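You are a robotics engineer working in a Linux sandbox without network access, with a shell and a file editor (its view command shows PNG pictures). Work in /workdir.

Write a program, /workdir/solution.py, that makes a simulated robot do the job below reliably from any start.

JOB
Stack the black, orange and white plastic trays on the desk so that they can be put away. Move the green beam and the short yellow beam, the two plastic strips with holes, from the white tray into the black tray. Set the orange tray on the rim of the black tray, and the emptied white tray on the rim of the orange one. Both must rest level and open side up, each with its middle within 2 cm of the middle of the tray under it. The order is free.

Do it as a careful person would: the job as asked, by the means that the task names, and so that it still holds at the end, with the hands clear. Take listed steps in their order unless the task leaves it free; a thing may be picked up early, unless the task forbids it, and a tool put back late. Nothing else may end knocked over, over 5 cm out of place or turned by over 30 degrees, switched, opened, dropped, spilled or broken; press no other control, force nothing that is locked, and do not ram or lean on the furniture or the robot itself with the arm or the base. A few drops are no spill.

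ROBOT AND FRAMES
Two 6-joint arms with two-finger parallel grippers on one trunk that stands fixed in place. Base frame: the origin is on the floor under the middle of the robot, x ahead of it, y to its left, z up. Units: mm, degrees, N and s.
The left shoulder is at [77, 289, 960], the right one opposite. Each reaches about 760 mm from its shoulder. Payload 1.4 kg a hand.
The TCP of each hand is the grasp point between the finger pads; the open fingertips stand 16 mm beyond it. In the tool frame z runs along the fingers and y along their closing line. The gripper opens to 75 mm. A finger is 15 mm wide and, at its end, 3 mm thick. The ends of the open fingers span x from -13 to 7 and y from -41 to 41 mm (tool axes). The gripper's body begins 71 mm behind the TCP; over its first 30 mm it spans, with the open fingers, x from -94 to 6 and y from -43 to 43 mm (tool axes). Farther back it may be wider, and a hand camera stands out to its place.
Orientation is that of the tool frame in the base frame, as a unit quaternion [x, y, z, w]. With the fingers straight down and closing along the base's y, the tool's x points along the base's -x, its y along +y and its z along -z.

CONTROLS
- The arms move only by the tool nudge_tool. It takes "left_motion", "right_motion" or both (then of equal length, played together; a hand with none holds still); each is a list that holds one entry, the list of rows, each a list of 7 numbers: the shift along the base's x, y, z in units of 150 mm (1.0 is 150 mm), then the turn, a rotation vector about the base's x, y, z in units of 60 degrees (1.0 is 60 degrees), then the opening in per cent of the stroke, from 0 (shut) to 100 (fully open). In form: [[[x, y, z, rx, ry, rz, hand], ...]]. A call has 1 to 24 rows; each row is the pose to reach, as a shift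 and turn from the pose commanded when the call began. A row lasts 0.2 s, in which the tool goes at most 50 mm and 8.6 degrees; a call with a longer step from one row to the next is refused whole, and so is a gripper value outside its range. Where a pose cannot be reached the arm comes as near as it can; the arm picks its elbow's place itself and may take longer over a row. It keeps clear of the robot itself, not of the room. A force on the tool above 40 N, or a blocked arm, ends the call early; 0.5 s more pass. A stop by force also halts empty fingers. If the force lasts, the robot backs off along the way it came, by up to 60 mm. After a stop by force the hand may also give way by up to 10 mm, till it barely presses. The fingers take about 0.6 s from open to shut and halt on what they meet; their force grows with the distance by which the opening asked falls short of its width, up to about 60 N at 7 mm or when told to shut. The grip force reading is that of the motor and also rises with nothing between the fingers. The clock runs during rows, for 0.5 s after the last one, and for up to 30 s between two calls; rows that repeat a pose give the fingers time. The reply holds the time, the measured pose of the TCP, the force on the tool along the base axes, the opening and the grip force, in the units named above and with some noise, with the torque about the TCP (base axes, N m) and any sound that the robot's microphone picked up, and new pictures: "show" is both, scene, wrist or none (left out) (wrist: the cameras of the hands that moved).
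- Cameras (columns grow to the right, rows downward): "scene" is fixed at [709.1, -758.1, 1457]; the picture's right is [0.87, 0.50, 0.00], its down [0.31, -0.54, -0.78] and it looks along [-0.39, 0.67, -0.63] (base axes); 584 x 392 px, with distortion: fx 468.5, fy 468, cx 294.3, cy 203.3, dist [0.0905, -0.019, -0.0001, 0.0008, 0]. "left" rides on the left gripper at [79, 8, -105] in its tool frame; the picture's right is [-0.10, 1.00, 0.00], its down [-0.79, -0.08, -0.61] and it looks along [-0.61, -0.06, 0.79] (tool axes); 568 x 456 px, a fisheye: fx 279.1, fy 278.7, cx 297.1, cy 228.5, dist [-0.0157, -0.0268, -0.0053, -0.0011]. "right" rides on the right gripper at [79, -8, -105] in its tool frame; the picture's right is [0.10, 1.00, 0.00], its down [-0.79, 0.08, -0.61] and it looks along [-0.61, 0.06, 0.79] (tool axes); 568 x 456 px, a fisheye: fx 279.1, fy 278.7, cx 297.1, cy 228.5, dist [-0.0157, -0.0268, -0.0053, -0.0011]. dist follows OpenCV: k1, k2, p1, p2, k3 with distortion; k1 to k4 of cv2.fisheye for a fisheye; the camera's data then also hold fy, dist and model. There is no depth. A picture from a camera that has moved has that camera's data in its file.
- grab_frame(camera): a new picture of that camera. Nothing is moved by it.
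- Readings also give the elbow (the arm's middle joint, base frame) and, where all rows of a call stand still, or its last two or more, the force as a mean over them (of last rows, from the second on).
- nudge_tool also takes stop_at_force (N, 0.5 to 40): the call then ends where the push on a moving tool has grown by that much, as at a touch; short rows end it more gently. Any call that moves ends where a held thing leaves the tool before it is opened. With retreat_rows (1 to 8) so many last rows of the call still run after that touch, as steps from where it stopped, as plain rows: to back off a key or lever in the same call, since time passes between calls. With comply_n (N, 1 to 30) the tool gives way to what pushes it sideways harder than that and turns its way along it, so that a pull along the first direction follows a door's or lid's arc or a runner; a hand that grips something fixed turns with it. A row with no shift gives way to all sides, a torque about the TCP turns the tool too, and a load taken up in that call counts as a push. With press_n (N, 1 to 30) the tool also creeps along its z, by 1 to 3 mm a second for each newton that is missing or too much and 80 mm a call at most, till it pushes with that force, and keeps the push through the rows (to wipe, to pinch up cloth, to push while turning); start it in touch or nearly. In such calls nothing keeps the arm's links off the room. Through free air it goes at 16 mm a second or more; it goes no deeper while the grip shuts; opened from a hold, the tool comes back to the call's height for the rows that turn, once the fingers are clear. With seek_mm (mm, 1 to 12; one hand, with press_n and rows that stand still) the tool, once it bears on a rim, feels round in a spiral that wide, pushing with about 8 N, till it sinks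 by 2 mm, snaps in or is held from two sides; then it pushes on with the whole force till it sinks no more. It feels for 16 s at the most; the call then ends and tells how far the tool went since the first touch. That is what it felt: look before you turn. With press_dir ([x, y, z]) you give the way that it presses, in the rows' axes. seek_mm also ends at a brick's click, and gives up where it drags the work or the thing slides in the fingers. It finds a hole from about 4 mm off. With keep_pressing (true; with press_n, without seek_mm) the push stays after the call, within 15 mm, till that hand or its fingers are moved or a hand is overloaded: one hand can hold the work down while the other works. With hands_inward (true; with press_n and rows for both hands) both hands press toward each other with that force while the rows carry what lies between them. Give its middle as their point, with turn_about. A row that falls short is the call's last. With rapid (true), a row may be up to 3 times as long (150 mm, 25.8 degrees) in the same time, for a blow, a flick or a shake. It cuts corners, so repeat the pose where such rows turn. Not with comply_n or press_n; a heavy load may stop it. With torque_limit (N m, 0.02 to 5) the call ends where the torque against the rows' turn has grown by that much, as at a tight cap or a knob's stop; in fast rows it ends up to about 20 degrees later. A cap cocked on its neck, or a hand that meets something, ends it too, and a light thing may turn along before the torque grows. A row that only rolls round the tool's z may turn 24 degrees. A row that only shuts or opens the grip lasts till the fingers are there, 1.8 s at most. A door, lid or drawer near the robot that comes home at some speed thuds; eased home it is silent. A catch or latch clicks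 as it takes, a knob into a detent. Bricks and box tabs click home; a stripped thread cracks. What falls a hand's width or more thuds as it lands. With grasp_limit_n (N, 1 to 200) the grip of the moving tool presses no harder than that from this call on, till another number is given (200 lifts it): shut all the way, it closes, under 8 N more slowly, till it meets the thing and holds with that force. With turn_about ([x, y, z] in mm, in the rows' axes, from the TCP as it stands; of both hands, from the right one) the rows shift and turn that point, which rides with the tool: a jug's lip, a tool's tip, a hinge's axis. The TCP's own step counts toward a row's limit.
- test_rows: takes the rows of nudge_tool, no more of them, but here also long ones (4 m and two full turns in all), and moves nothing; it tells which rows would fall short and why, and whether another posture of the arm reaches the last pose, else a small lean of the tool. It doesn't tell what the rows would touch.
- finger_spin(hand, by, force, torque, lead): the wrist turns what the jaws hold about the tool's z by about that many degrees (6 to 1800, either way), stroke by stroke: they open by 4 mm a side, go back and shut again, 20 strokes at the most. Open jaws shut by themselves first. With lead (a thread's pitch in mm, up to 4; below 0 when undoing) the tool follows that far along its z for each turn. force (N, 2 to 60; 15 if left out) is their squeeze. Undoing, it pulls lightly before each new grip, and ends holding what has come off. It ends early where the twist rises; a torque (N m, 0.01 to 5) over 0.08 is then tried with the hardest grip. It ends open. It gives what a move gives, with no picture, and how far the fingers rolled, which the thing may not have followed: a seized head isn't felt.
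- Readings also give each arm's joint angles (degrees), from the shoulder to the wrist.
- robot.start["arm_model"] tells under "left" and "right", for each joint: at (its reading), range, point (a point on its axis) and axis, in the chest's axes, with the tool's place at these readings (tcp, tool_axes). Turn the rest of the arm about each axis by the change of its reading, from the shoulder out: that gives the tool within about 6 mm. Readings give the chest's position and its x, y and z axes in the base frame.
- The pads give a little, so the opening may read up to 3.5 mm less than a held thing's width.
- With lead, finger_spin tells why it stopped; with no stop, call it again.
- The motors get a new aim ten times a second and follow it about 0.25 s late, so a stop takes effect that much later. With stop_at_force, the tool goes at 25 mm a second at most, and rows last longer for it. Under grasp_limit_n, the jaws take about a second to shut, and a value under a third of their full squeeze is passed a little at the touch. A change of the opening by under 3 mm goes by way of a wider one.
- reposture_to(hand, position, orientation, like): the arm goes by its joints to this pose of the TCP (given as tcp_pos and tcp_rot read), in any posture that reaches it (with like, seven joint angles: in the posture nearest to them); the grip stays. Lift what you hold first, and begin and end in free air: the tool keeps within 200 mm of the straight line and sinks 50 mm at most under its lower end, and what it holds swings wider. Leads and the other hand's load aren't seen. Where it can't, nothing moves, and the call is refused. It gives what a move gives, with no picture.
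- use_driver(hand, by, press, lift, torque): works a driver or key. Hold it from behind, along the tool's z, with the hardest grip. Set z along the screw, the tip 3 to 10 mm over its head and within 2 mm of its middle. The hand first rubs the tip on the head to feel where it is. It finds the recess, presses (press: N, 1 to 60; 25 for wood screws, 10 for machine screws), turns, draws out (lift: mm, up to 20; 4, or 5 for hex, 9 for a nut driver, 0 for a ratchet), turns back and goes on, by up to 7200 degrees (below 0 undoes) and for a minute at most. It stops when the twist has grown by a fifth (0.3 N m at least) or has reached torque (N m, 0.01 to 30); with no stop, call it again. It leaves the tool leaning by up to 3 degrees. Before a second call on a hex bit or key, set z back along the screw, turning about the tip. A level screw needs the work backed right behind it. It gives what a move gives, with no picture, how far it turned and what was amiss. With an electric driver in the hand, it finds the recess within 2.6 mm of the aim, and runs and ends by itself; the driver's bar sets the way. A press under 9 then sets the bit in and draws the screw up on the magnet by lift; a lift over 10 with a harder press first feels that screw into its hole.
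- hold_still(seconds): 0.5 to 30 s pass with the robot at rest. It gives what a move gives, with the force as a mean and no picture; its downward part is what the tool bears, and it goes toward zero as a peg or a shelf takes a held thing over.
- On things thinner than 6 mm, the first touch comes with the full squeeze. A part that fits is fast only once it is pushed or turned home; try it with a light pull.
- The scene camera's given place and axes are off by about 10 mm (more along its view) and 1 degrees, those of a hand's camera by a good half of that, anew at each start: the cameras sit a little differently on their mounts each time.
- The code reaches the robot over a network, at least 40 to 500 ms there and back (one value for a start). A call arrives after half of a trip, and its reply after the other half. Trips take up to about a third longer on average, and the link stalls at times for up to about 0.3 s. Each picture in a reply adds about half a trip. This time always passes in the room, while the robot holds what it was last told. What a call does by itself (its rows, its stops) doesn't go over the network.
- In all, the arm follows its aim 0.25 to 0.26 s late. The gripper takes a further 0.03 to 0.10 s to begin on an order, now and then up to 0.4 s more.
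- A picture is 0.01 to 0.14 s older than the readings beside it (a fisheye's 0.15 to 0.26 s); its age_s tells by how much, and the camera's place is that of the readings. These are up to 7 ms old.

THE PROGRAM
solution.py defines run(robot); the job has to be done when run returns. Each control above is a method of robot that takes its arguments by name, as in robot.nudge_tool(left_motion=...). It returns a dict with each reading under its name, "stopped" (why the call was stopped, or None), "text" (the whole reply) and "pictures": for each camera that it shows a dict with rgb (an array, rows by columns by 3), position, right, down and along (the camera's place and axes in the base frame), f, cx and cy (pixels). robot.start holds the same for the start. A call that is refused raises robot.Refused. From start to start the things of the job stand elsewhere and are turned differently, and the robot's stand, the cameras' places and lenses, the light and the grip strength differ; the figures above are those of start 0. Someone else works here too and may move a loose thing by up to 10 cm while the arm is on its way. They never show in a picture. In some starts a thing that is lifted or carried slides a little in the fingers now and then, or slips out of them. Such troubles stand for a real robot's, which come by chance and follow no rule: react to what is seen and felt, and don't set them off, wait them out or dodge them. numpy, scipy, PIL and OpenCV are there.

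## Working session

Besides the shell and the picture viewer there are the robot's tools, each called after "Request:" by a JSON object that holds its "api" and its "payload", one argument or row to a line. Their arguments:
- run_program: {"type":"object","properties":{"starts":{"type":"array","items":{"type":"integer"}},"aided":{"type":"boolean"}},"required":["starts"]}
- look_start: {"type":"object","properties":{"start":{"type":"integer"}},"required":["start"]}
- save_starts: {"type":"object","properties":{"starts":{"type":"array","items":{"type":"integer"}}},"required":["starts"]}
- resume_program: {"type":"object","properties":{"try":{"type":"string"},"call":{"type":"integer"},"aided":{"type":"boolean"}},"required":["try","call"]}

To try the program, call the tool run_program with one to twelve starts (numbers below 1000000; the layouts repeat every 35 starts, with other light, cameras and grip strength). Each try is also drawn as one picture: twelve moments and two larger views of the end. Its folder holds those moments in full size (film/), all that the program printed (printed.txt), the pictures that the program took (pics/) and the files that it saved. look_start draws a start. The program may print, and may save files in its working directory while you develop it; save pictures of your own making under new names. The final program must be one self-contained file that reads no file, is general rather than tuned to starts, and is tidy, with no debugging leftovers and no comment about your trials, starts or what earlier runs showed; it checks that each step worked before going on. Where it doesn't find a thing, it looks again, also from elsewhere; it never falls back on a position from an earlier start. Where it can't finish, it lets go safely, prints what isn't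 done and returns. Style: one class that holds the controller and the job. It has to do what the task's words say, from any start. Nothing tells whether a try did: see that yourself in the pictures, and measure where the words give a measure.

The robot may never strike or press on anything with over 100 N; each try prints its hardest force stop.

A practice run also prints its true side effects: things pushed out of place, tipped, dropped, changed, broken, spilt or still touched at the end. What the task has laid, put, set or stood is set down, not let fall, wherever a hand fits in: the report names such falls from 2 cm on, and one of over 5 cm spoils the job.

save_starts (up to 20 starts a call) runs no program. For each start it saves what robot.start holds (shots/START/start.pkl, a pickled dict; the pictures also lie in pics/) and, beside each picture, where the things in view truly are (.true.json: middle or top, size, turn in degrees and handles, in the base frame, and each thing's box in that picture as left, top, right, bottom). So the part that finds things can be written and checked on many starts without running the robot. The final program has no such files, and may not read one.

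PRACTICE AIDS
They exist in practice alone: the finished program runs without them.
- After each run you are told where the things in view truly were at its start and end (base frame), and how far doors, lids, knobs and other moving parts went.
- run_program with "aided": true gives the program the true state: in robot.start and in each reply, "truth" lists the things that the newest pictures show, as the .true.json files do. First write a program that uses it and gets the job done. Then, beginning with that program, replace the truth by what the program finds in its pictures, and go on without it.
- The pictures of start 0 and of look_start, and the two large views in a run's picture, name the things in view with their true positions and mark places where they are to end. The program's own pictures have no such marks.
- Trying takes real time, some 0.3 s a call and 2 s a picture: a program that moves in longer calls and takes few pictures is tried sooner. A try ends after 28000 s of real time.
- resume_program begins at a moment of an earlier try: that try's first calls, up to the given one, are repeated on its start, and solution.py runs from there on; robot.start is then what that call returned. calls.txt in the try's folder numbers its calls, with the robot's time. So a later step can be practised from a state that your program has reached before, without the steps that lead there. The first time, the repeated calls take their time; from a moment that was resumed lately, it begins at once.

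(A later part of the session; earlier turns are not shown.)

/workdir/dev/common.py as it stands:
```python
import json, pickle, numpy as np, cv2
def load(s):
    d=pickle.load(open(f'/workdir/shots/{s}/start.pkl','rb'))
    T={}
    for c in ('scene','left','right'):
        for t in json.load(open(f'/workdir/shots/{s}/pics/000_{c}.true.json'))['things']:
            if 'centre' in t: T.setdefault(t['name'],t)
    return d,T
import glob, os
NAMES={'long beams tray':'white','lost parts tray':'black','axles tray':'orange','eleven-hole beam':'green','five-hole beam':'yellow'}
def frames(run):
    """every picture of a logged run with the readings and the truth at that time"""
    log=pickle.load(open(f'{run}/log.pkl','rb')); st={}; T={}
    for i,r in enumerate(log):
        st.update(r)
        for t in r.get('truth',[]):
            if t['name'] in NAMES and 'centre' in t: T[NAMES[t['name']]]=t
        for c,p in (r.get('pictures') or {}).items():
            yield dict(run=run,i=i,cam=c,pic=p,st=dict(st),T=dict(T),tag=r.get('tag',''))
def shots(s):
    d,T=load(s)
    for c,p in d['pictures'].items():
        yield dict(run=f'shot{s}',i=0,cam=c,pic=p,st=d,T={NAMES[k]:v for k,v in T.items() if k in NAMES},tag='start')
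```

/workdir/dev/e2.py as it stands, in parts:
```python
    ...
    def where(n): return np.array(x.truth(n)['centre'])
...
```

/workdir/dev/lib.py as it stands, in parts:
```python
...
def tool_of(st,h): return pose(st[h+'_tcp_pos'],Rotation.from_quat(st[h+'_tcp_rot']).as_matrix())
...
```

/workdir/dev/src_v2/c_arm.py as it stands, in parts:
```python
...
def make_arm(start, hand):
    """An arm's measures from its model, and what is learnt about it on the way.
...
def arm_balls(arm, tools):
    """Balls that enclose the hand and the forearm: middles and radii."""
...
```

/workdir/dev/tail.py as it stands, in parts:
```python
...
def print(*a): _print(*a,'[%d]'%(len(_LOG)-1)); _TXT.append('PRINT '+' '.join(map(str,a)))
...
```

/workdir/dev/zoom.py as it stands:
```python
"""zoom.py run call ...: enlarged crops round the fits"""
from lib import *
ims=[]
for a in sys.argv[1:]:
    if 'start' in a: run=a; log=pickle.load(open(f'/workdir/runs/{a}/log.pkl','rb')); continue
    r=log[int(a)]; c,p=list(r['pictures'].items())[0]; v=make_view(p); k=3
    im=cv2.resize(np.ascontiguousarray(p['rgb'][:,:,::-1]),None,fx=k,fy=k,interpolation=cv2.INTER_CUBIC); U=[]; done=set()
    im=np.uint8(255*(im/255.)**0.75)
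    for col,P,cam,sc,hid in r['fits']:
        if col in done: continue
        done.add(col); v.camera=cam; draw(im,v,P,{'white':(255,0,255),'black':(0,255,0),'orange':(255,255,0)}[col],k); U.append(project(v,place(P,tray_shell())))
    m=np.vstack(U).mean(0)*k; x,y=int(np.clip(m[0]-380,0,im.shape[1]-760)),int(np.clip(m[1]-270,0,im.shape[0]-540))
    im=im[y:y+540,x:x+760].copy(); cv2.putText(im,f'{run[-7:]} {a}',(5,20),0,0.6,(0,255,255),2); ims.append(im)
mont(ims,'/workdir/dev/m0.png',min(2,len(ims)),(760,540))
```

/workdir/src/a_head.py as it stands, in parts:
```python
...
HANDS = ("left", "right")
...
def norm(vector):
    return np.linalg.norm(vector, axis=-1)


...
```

View /workdir/dev/m1.png

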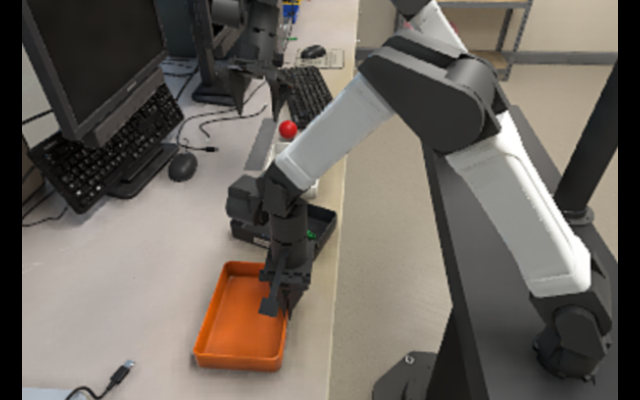

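```bash
cd /workdir/dev; cat > t8.py <<'E'
from lib import *
ev=[]; free=np.full((12,12),999.)
for run in sorted(glob.glob('/workdir/runs/0*')):
    if not os.path.exists(run+'/log.pkl'): continue
    log=pickle.load(open(run+'/log.pkl','rb')); A={h:make_arm(log[0],h) for h in HANDS}; last=None
    for i,r in enumerate(log):
        if 'time_s' not in r or i==0 or 'left_tcp_rot' not in r: continue
        B={h:arm_balls(A[h],tool_of(r,h)) for h in HANDS}
        g=norm(B['left'][0][:,None]-B['right'][0])-B['left'][1][:,None]-B['right'][1]; g=np.minimum(g,g.T)
        if 'meet the other' in r['text']:
            if last is None or np.abs(g-last).max()>8:
                o=[(int(a),int(b),int(g[a,b])) for a,b in zip(*np.unravel_index(np.argsort(np.where(np.triu(np.ones_like(g))>0,g,999).ravel())[:4],g.shape))]; print(run[-11:],i,o)
            last=g
        elif last is None: free=np.minimum(free,g)
print(free.astype(int))
E
python3 t8.py; python3 zoom.py 012_start18 63 67 012_start16 $(grep -B8 -m1 seat ../runs/012_start16/trace.txt | grep look | tail -1 | sed 's/\[\([0-9]*\)\].*/\1/'); grep -B22 -m1 seat ../runs/012_start16/trace.txt | grep -v miss | cut -c1-120 | tr -s ' '
```

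```text
/007_start5 12 [(3, 7, 25), (3, 6, 33), (1, 6, 45), (1, 7, 46)]
009_start12 64 [(1, 6, 47), (3, 6, 52), (2, 6, 54), (1, 5, 66)]
012_start20 73 [(3, 6, 61), (1, 6, 69), (3, 7, 69), (2, 6, 75)]
[[ 91  81  76  65  44  78  65 100 112 127 158 200]
 [ 81  68  62  46  35  51  39  66  77  96 124 164]
 [ 76  62  70  46  45  58  35  61  67  88 109 146]
 [ 65  46  46  35  44  34  18  33  55  76 111 156]
 [ 44  35  45  44 102  64  49  90 137 144 158 172]
 [ 78  51  58  34  64  62  39  51  69  88 112 149]
 [ 65  39  35  18  49  39  25  31  51  73 105 139]
 [100  66  61  33  90  51  31  67  84 100 130 161]
 [112  77  67  55 137  69  51  84 129 148 171 192]
 [127  96  88  76 144  88  73 100 148 193 209 224]
 [158 124 109 111 158 112 105 130 171 209 250 262]
 [200 164 146 156 172 149 139 161 192 224 262 298]]
 fit orange 0.64 0.88 [518.7 53.1 789. 46.1] tilt 0.4 [0.5 1.6 1. 0.5 0.4 0.5]
 fit black 0.47 0.34 [519.9 54. 739.9 133.7] tilt 0.1 [1.2 1.6 1.3 0.6 0.6 0.8]
 fit black 0.48 0.34 [519.9 54.1 739.8 133.8] tilt 0.2 [1.4 2. 1.4 0.6 0.6 0.9]
 held 0.64 9.00 [-1.8 -0.2 9. 0.3 0.3 -0.3]
[54] t=142.7 left rows=4 p=[479.0, 80.4, 812.2] F=[0.3, 0.0, 1.6] w=2.4
[55] look right
 fit orange 0.63 0.88 [520. 51.7 776.7 46.6] tilt 0.2 [0.5 1.7 1.1 0.5 0.4 0.5]
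 fit black 0.45 0.32 [519.9 53.6 739.9 133.7] tilt 0.1 [1.2 1.7 1.3 0.6 0.6 0.8]
 fit black 0.45 0.32 [519.8 53.7 739.9 133.8] tilt 0.1 [1.5 2.1 1.4 0.7 0.6 0.9]
 held 0.63 -3.31 [-1.2 -5.9 0. -0.2 0.1 0.2]
[56] t=145.1 left rows=2 p=[480.1, 80.2, 811.5] F=[-0.3, 0.4, 0.9] w=26.1
[57] t=146.6 left rows=5 p=[479.7, 79.4, 855.8] F=[1.1, -0.3, -1.7] w=26.1
[58] t=150.6 left rows=17 p=[402.2, 220.8, 895.5] F=[1.7, -0.3, -0.7] w=75.2
[59] t=154.4 left rows=16 p=[330.0, 349.0, 928.6] F=[2.4, -0.4, 0.3] w=75.2
[60] look right
 fit orange 0.57 1.00 [520.2 43. 778.3 47.1] tilt 0.3 [0.6 1.3 0.8 0.4 0.4 0.6]
 fit orange 0.57 1.00 [520.2 42.6 778.5 47.2] tilt 0.3 [0.6 1.3 0.9 0.4 0.4 0.6]
 fit black 0.45 0.30 [519.9 53.8 739.8 133.7] tilt 0.1 [1.2 1.6 1.3 0.6 0.6 0.8]
 fit black 0.45 0.30 [519.8 53.9 739.8 133.9] tilt 0.2 [1.4 2.1 1.4 0.7 0.6 0.9]
 seat [ -0.2 -10.3 40. ]
```

View /workdir/dev/m0.png

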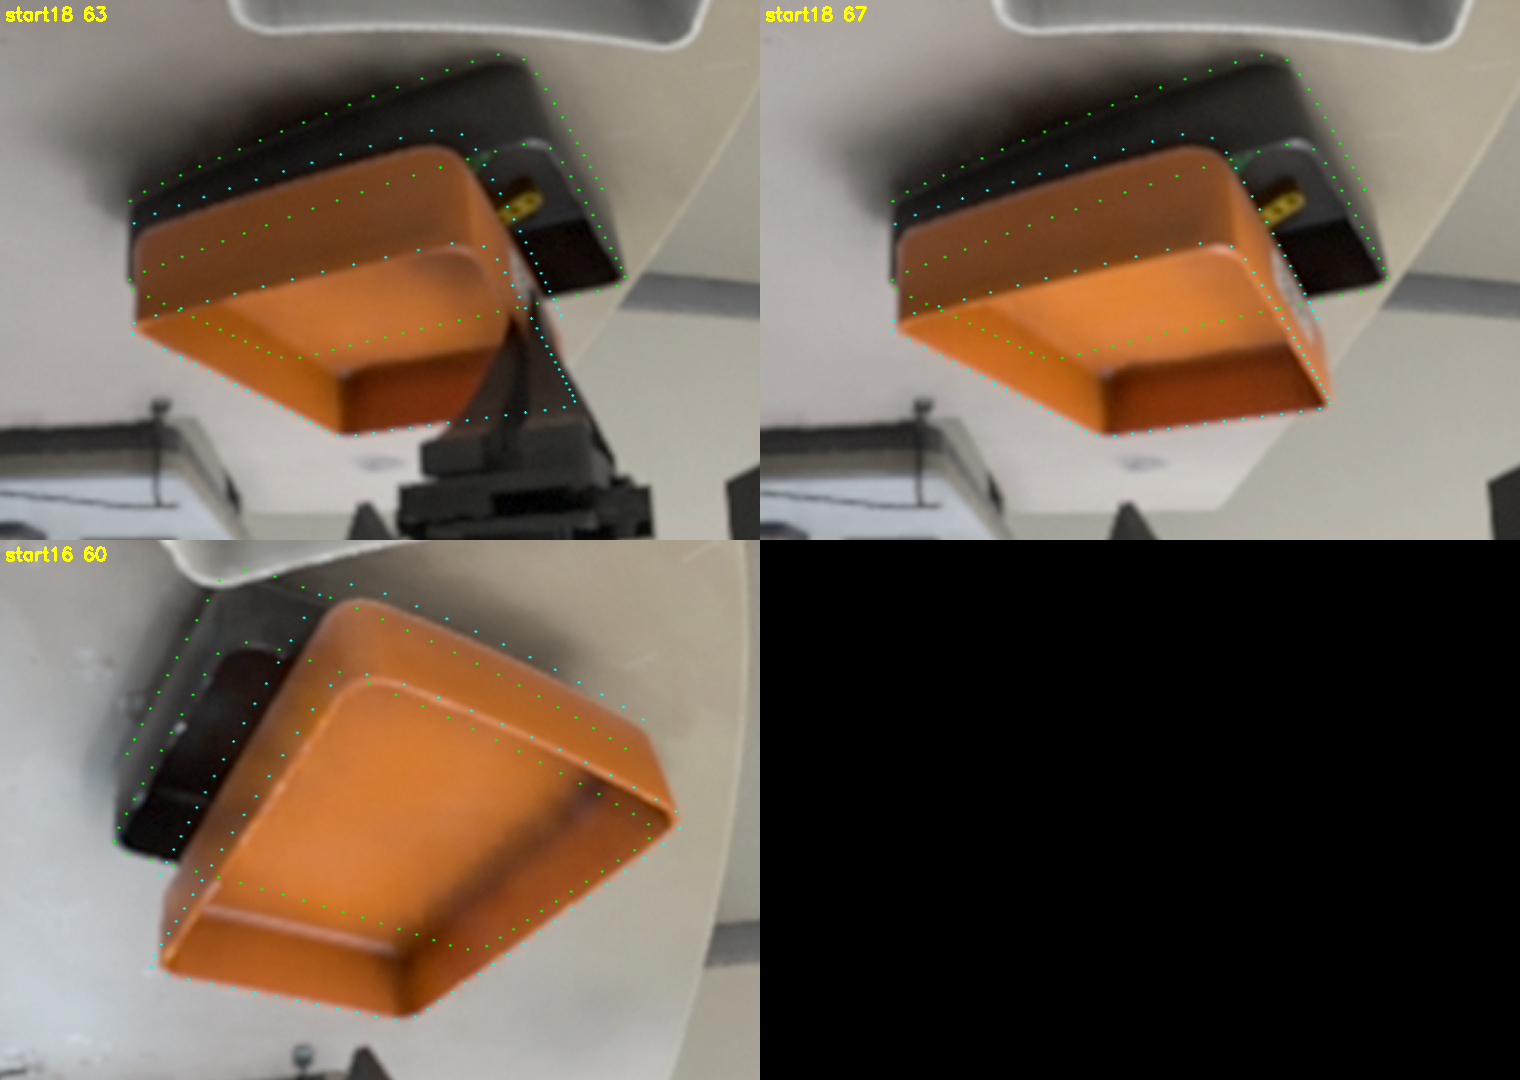

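```bash
cd /workdir; ls; wc -l src/*; cat build.sh; cat src/a_head.py
```

```text
__pycache__
build.sh
dev
pics
runs
shots
solution.py
src
start0
  142 src/a_head.py
  232 src/b_vision.py
  127 src/c_arm.py
  377 src/d0_class.py
   99 src/d_plan.py
  305 src/e_job.py
 1282 total
#!/bin/bash
cd /workdir
cat src/a_head.py src/b_vision.py src/c_arm.py src/d0_class.py src/d_plan.py src/e_job.py > solution.py
[ "$1" = final ] || cat dev/tail.py >> solution.py
[ "$1" = drop ] && { echo "_WHAT='$2'.split(); _WHEN=($3)" >> solution.py; cat dev/drop.py >> solution.py; }
python3 -m py_compile solution.py && wc -l solution.py
"""Move two beams into the black tray and stack the orange and the white tray on it.

Lengths are in mm and angles in degrees. A pose is a 4 x 4 matrix in the robot's base frame.
"""
import functools
import itertools
from types import SimpleNamespace

import cv2
import numpy as np
from scipy.spatial.transform import Rotation

DESK = 740.0                                  # height of the desk top
TRAY_HALF = np.array([95.0, 65.0])            # a tray's pose is that of the middle of its underside
TRAY_HEIGHT, TRAY_CORNER, TRAY_WALL, TRAY_FLOOR = 40.0, 12.0, 2.5, 4.0
ROUNDING = 1.0                                # of a tray's edges
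BEAM_LENGTH = {"green": 109.0, "yellow": 49.0}
BEAM_WIDTH = 10.0
STROKE = 75.0                                 # the gripper's widest opening
BALL_RADIUS = 26.0
TRAY_GRIP_HEIGHT = 31.0                       # of the TCP over a held tray's underside
TRAY_OPENING, TRAY_RELEASE, BEAM_OPENING, BEAM_RELEASE = 36.0, 26.0, 32.0, 22.0
WALL_GRIP, BEAM_GRIP = (1.0, 6.0), (5.0, 13.0)   # openings between which the fingers hold a thing
TRAY_CLEARANCE, BEAM_CLEARANCE = 28.0, 16.0   # of a carried thing over the rims
CENTRED, ALLOWED = 11.0, 19.0                 # offsets of stacked trays: wanted, and borne once a third is on top
LEANING = 7.5                                 # a tray tilted by more than this leans on something
LOW_EYE, HOVER_EYE = 100.0, 135.0             # a hand camera's height over a thing: least useful, and wanted
BEAM_GOAL_RANGE = np.array([75.0, 45.0, 180.0, 15.0, 10.0])
DESK_AREA = np.array([[330.0, 780.0], [-480.0, 580.0]])   # x and y within which things are sought
GOOD_FIT = {"white": 0.58, "orange": 0.5, "black": 0.52}
FAIR_FIT = {"white": 0.42, "orange": 0.38, "black": 0.38}
# Pixels by which blur and shade shift the outer rim, the foot and the far and near inner rim in a picture.
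EDGE_BLEED = {"white": (-1.1, 0.4, -0.4, -0.5), "orange": (0.4, 1.0, 0.4, -0.7), "black": (0.8, 1.2, 0.2, -0.9)}
MOST_STEPS = 24
STACK = (("orange", "black"), ("white", "orange"))
TRAYS = ("black", "orange", "white")
HANDS = ("left", "right")
OTHER = {"left": "right", "right": "left"}
JOINT_LAG = np.array([[-0.2, -0.8, -0.65, -0.38, -0.3, -0.35], [0.2, 0.8, 0.25, 0.38, 0.3, 0.35]])
X, Y, Z = np.eye(3)
FLIP = np.diag([-1.0, 1.0, -1.0, 1.0])


def name_of(colour):
    return f"{colour} tray" if colour in TRAYS else f"{colour} beam"


# ---------------------------------------------------------------- geometry

def turn(vector):
    """Rotation matrices for rotation vectors in degrees."""
    vector = np.asarray(vector, float)
    return Rotation.from_rotvec(vector.reshape(-1, 3), degrees=True).as_matrix().reshape(vector.shape + (3,))


def turn_of(rotation):
    """Rotation vectors in degrees for rotation matrices."""
    return Rotation.from_matrix(rotation.reshape(-1, 3, 3)).as_rotvec(degrees=True).reshape(rotation.shape[:-1])


def pose(position, rotation=np.eye(3)):
    position = np.asarray(position, float)
    result = np.zeros(np.broadcast_shapes(position.shape[:-1], rotation.shape[:-2]) + (4, 4))
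    result[..., :3, :3], result[..., :3, 3], result[..., 3, 3] = rotation, position, 1.0
    return result


def level_pose(position, yaw):
    return pose(position, turn(np.multiply.outer(yaw, Z)))


def place(frame, points):
    """Points given in a frame (or in each of many frames), in the base frame."""
    return np.asarray(points, float) @ np.swapaxes(frame[..., :3, :3], -1, -2) + frame[..., None, :3, 3]


def moved(frame, step):
    """A frame after a step: a shift (3 numbers) and a turn about its own origin (3 numbers)."""
    return pose(frame[..., :3, 3] + step[..., :3], turn(step[..., 3:]) @ frame[..., :3, :3])


def step_between(start, end):
    rotation = end[..., :3, :3] @ np.swapaxes(start[..., :3, :3], -1, -2)
    return np.concatenate([end[..., :3, 3] - start[..., :3, 3], turn_of(rotation)], -1)


def yaw_of(frame):
    return np.degrees(np.arctan2(frame[..., 1, 0], frame[..., 0, 0]))


def yaw_near(frame, other):
    """The yaw of a thing that looks the same from both ends: the one nearer to another frame's."""
    return yaw_of(other) + (yaw_of(frame) - yaw_of(other) + 90) % 180 - 90


def tilt_of(frame):
    return np.degrees(np.arccos(np.clip(frame[..., 2, 2], -1, 1)))


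def norm(vector):
    return np.linalg.norm(vector, axis=-1)


def unit(vector):
    return vector / (norm(vector)[..., None] + 1e-9)


def grid(*axes):
    return np.stack(np.meshgrid(*axes, indexing="ij"), -1).reshape(-1, len(axes)).astype(float)


@functools.lru_cache
def tray_outline(count):
    """Evenly spaced points round a tray, seen from above, and their outward normals."""
    angles = np.radians(grid(range(0, 360, 90), np.linspace(0, 90, 7)))
    normals = np.c_[np.cos(angles.sum(1)), np.sin(angles.sum(1))]
    corners = np.sign(np.c_[np.cos(angles[:, 0] + 0.7), np.sin(angles[:, 0] + 0.7)]) * (TRAY_HALF - TRAY_CORNER)
    ring = np.c_[corners + TRAY_CORNER * normals, normals]
    ring = np.vstack([ring, ring[:1]])
    length = np.r_[0, np.cumsum(norm(np.diff(ring[:, :2], axis=0)))]
    at = (np.arange(count) + 0.5) / count * length[-1]
    ring = np.stack([np.interp(at, length, column) for column in ring.T], 1)
    return np.c_[ring[:, :2], np.zeros(count)], unit(np.c_[ring[:, 2:], np.zeros(count)])


def tier_height(height):
    """The nearest height at which a tray can stand level: on the desk or on one or two others."""
    return DESK + TRAY_HEIGHT * np.clip(np.round((height - DESK) / TRAY_HEIGHT), 0, 2)


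def tray_shell(count=48):
    ring = tray_outline(count)[0]
    return np.vstack([ring, ring + TRAY_HEIGHT * Z])


def hand_parts(opening):
    """The corners of both fingers and of the gripper's body in the tool frame."""
    finger = np.array([[7, 0, 16], [7, 2.5, 16], [-5, 0, 16], [-15, 0, 6], [7, 7.5, -12], [7, 23, -46],
                       [7, 25, -62], [7, 0, -62], [-55, 0, -62], [-55, 25, -62]]) + opening / 2 * Y
    return [finger, finger * [1, -1, 1], grid([7, -94], [-45, 0, 45], [-66, -100])]
```

```bash
cd /workdir; cat src/b_vision.py
```

```text
# ---------------------------------------------------------------- pictures

def make_view(picture):
    """A picture with its camera, its colour masks and the maps in which edges are sought."""
    rgb = cv2.GaussianBlur(np.asarray(picture["rgb"], np.float32), (0, 0), 0.7)
    red, green, blue = np.moveaxis(rgb, -1, 0)
    peak = rgb.max(-1)
    bright = peak / np.percentile(peak, 82)
    vivid = (peak - rgb.min(-1)) / (peak + 15)
    light = np.log(rgb.mean(-1) + 10)
    warm = (red - blue) / (red + blue + 25)
    around = cv2.medianBlur(np.uint8(128 + 127 * warm[::4, ::4]), 21)
    warmer = warm - (cv2.resize(around, warm.shape[::-1]) - 128.0) / 127
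    axes = np.array([picture["right"], picture["down"], picture["along"]], float).T
    view = SimpleNamespace(
        camera=pose(picture["position"], Rotation.from_matrix(axes).as_matrix()),
        focal=np.array([picture["f"], picture.get("fy", picture["f"])]),
        centre=np.array([picture["cx"], picture["cy"]]),
        dist=np.r_[picture.get("dist", []), np.zeros(5)],
        fisheye=picture.get("model") == "fisheye",
        rgb=rgb, light=light,
        edges={"white": (light - 1.2 * warm) / 0.035, "orange": warm / 0.06, "black": -light / 0.11},
        colours={"white": (bright > 0.4) & (vivid < 0.36),
                 "orange": (warm > 0.33) & (green < 0.68 * red),
                 "black": (bright < 0.6) & (vivid < 0.4),
                 "yellow": ((warm > 0.36) | (warm > 0.16) & (warmer > 0.15) & (green > 0.52 * (red + blue)))
                 & (green > 0.66 * red) & (green < 1.05 * red),
                 "green": (green > 1.15 * red + 3) & (green > 0.57 * (red + blue) + 2),
                 "red": (red > 2.2 * green + 12) & (green < 1.3 * blue + 6)},
        hidden=np.zeros(peak.shape, np.uint8))
    if view.fisheye:
        view.hidden[:] = 1
        cv2.circle(view.hidden, tuple(int(c) for c in view.centre), int(view.focal[0]), 0, -1)
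    view.hidden[:3], view.hidden[-3:], view.hidden[:, :3], view.hidden[:, -3:] = 1, 1, 1, 1
    return view


def project(view, points):
    local = (points - view.camera[:3, 3]) @ view.camera[:3, :3]
    k, radius = view.dist, np.hypot(local[..., 0], local[..., 1]) + 1e-9
    angle = np.minimum(np.arctan2(radius, local[..., 2]), 1.45 if view.fisheye else 0.95)
    if view.fisheye:
        square = angle * angle
        spread = angle * (1 + square * (k[0] + square * (k[1] + square * (k[2] + square * k[3]))))
    else:
        square = np.tan(angle) ** 2
        spread = np.tan(angle) * (1 + square * (k[0] + square * (k[1] + square * k[4])))
    return local[..., :2] * (spread / radius)[..., None] * view.focal + view.centre


def rays(view, pixels):
    """The directions in which the camera sees these pixels."""
    angles = np.linspace(0, 1.2 if view.fisheye else 0.9, 200)
    probes = place(view.camera, np.c_[np.sin(angles), 0 * angles, np.cos(angles)])
    spreads = (project(view, probes)[:, 0] - view.centre[0]) / view.focal[0]
    offset = (pixels - view.centre) / view.focal
    angle = np.interp(norm(offset), spreads, angles)[..., None]
    return np.concatenate([unit(offset) * np.sin(angle), np.cos(angle)], -1) @ view.camera[:3, :3].T


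def sample(image, pixels, outside=0.0):
    flat = pixels.reshape(-1, 2).astype(np.float32)
    padded = np.zeros((-(-len(flat) // 1024) * 1024, 2), np.float32)
    padded[:len(flat)] = flat
    values = cv2.remap(image.astype(np.float32, copy=False), padded.reshape(-1, 1024, 2), None,
                       cv2.INTER_LINEAR, borderMode=cv2.BORDER_CONSTANT, borderValue=outside)
    return values.ravel()[:len(flat)].reshape(pixels.shape[:-1])


def cover(view, points, margin):
    """Mask of the part of the picture that a convex body covers, widened by some pixels."""
    mask = np.zeros_like(view.hidden)
    ahead = points[unit(into(view.camera, points))[:, 2] > 0.2]
    if len(ahead):
        hull = cv2.convexHull(np.int32(np.round(project(view, ahead))))
        cv2.fillConvexPoly(mask, hull, 1)
        cv2.polylines(mask, [hull], True, 1, 2 * margin)
    return mask


def blobs(view, colour):
    """For each patch of a colour below the horizon: the directions in which the camera sees its pixels."""
    mask = np.uint8(view.colours[colour] & (view.hidden == 0))
    count, labels = cv2.connectedComponents(cv2.dilate(mask, np.ones((3, 3), np.uint8)))
    labels = labels * mask
    for label in np.nonzero(np.bincount(labels.ravel(), minlength=count)[1:] >= 12)[0] + 1:
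        sights = rays(view, np.argwhere(labels == label)[:, ::-1].astype(float))
        if sights[:, 2].max() < -0.05:
            yield sights


def at_height(view, sights, height):
    eye = view.camera[:3, 3]
    return eye + sights * ((height - eye[2]) / sights[..., 2:])


def mount_error(looks):
    """How far a hand's camera sits from its stated place (tool frame), from the fingers' outline.

    Each look is a view, the tool's pose and the opening."""
    lines = [([7, 2.4, 15], [7, 7.2, -12], 10), ([7, 8.4, -14], [7, 22.2, -46], 10), ([7, 0.7, 16], [7, 1.7, 16], 3),
             ([-14.4, 0, 6], [-6, 0, 15], 4), ([-37.6, 0, -30], [-17, 0, 2], 8)]
    outline = np.vstack([np.linspace(a, b, n) for a, b, n in lines])
    along = np.vstack([np.tile(unit(np.subtract(b, a)), (n, 1)) for a, b, n in lines])
    view, tool, _ = looks[0]
    axes = tool[:3, :3].T @ view.camera[:3, :3]
    best = np.zeros(3)
    for steps, blur in ((grid(*[np.arange(-13.5, 14, 1.5)] * 2, np.arange(-30, 31, 2)), 1.6),
                        (grid(*[np.arange(-1.5, 1.6, 0.25)] * 2, np.arange(-3, 3.1, 0.5)), 0.5)):
        errors, score = best + steps @ axes.T, 0.0
        for (view, tool, opening), side in itertools.product(looks, (1, -1)):
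            points = place(tool, (outline + opening / 2 * Y) * [1, side, 1])
            tangent = project(view, points + (along * [1, side, 1]) @ tool[:3, :3].T) - project(view, points)
            outward = side * unit(tangent)[:, ::-1] * [1, -1]
            pixels = project(view, points - (errors @ tool[:3, :3].T)[:, None])
            light = cv2.GaussianBlur(np.log(view.rgb.max(-1) + 10), (0, 0), blur)
            rise = sample(light, pixels + outward) - sample(light, pixels - outward)
            rise = np.maximum(rise, -0.5 * rise)
            score = score + (rise / (rise + 0.25)).mean(1)
        best = errors[np.argmax(score)]
    return best


def tray_edges(view, colour, frames, count, reach):
    """For trays at these poses: points of the silhouette and of the rim's inner edge, how a shift of each
    shows in the picture, whether it is in view, and the strength of the picture's edges across it."""
    ring, normals = tray_outline(count)
    eye = np.einsum("kij,ki->kj", frames[:, :3, :3], view.camera[:3, 3] - frames[:, :3, 3])
    facing = eye @ normals.T > (ring * normals).sum(1)
    silhouette = ring - ROUNDING * normals + np.where(facing, ROUNDING, TRAY_HEIGHT - ROUNDING)[..., None] * Z
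    rim = np.broadcast_to(ring - TRAY_WALL * normals + (TRAY_HEIGHT - ROUNDING) * Z, silhouette.shape)
    points = place(frames, np.concatenate([silhouette, rim], 1))
    tangents = np.vstack([np.cross(Z, normals), np.cross(normals, Z)]) @ np.swapaxes(frames[:, :3, :3], 1, 2)
    across = unit(np.cross(tangents, points - view.camera[:3, 3]))
    pixels = project(view, points)
    shift = project(view, points + across) - pixels
    bleed = np.take(EDGE_BLEED[colour], np.concatenate([facing, 2 + facing], 1))
    line = pixels[:, :, None] + (bleed[..., None] + np.arange(-reach - 2, reach + 3))[..., None] * unit(shift)[:, :, None]
    profile = np.concatenate([sample(view.edges[colour], line[:, :count]),
                              sample(view.light, line[:, count:]) / 0.05], 1)
    rise = (profile[..., 3:-1] - profile[..., 1:-3]) / 2
    rise = rise - 0.5 * (profile[..., 4:] - profile[..., :-4]) / 4
    if colour == "white":
        rise[:, :count][facing] = np.maximum(rise[:, :count][facing], -0.7 * rise[:, :count][facing])
    rise = np.maximum(2 * rise, 0)
    weight = np.concatenate([np.ones(facing.shape), np.where(facing, 0.8, 0.3)], 1)
    seen = sample(view.hidden, pixels, 1.0) < 0.5
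    return points, across * norm(shift)[..., None], weight, seen, rise / (1 + rise)


def tray_score(view, colour, frames, count, reach):
    """How well trays at these poses match the picture (0 to 1), and the share of their edges in view."""
    _, _, weight, seen, strength = tray_edges(view, colour, frames, count, reach)
    falloff = 1 - 0.5 * (np.arange(-reach, reach + 1) / (reach + 1)) ** 2
    match = (strength * falloff).max(-1)
    in_view = (weight * seen).sum(1)
    score = ((weight * seen * match).sum(1) + 0.3 * (weight * ~seen).sum(1) * 0.5) / (in_view + 0.5 * (weight * ~seen).sum(1))
    return score * np.clip(colour_share(view, colour, frames) / 0.75, 0, 1), in_view / weight.sum(1)


def colour_share(view, colour, frames):
    """The share of a tray's visible area that has its colour. The black tray's floor is left out: it shines."""
    points = tray_outline(20)[0] * 0.96 + 0.6 * TRAY_HEIGHT * Z
    if colour != "black":
        points = np.vstack([points, grid([-60, -20, 20, 60], [-35, 0, 35], [0.5 * TRAY_HEIGHT])])
    pixels = project(view, place(frames, points))
    seen = sample(view.hidden, pixels, 1.0) < 0.5
    return ((sample(view.colours[colour], pixels) * seen).sum(1) + 0.4) / (seen.sum(1) + 1)


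def refine_trays(view, colour, frames, anchors, stiffness, reaches):
    """Slide trays onto the picture's edges, each held to its anchor by a 6 x 6 stiffness."""
    for reach in reaches:
        points, shows, weight, seen, strength = tray_edges(view, colour, frames, 72, reach + 1)
        inner, before, after = strength[..., 1:-1], strength[..., :-2], strength[..., 2:]
        offsets = np.arange(-reach, reach + 1)
        merit = inner * (inner >= before) * (inner >= after) * (1 - 0.5 * (offsets / (reach + 1)) ** 2)
        best = merit.argmax(-1)[..., None]
        inner, before, after, merit = (np.take_along_axis(a, best, -1)[..., 0] for a in (inner, before, after, merit))
        gap = offsets[best[..., 0]] + np.clip(0.5 * (after - before) / (2 * inner - before - after + 1e-6), -0.5, 0.5)
        slope = np.concatenate([shows, np.radians(np.cross(points - frames[:, None, :3, 3], shows))], -1)
        pull = step_between(frames, anchors) @ stiffness
        step, scale = np.zeros(pull.shape), max(0.7, 0.3 * reach)
        for width in (2 * scale, scale, scale):
            left = gap - (slope @ step[..., None])[..., 0]
            trust = 0.3 * weight * seen * merit ** 2 / (1 + (left / width) ** 2) / scale ** 2
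            weighted = np.swapaxes(slope * trust[..., None], 1, 2)
            firmness = weighted @ slope + stiffness
            step = np.linalg.solve(firmness, weighted @ gap[..., None] + pull[..., None])[..., 0]
        frames = moved(frames, step)
    return frames, firmness


def doubt(frame, shift, height, tilt, yaw, pivot=None, swing=0.0, slide=np.zeros(3)):
    """Covariance of a tray's pose, with what a turn of the camera about a pivot and a slide of it add."""
    covariance = np.diag(np.square([shift, shift, height, tilt, tilt, yaw], dtype=float))
    covariance[:3, :3] += np.outer(slide, slide)
    if pivot is not None:
        lever = np.c_[np.radians(np.cross(np.eye(3), frame[:3, 3] - pivot)), np.eye(3)]
        covariance += swing ** 2 * lever.T @ lever
    return covariance


def fit_tray(view, colour, seeds, anchor, covariance):
    """The tray that fits the picture best, starting from these poses; None if none has its colour.

    Without an anchor, each seed is its own."""
    seeds = seeds[colour_share(view, colour, seeds) > 0.45]
    if not len(seeds):
        return None
    scale = view.focal[0] / norm(seeds[:, :3, 3] - view.camera[:3, 3]).mean()
    reach = int(np.clip(7 * scale, 3, 8))
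    rough = np.concatenate([tray_score(view, colour, seeds[i:i + 3000], 24, reach)[0]
                            for i in range(0, len(seeds), 3000)])
    seeds = seeds[np.argsort(-rough)[:400]]
    rivals = np.tril(norm(seeds[:, None, :3, 3] - seeds[:, :3, 3]) < 45, -1).sum(1)
    seeds = seeds[rivals < 14][:32]
    stiffness = np.linalg.inv(covariance)
    anchors = seeds if anchor is None else np.broadcast_to(anchor, seeds.shape)
    frames, firmness = refine_trays(view, colour, seeds, anchors, stiffness, (reach + 3, reach, reach, 4, 3, 2, 2, 2))
    score, in_view = tray_score(view, colour, frames, 72, 1)
    stray = step_between(anchors, frames)
    best = np.argmax(score - 0.002 * (stray @ stiffness * stray).sum(1))
    return SimpleNamespace(pose=frames[best], score=score[best], in_view=in_view[best],
                           spread=np.sqrt(np.diag(np.linalg.inv(firmness[best]))))


def fit_tray_near(view, colour, guess, covariance, count=3000):
    steps = np.random.default_rng(0).multivariate_normal(np.zeros(6), covariance, count)
    return fit_tray(view, colour, moved(guess, steps * np.linspace(0, 1.4, count)[:, None] ** 0.3), guess, covariance)
```

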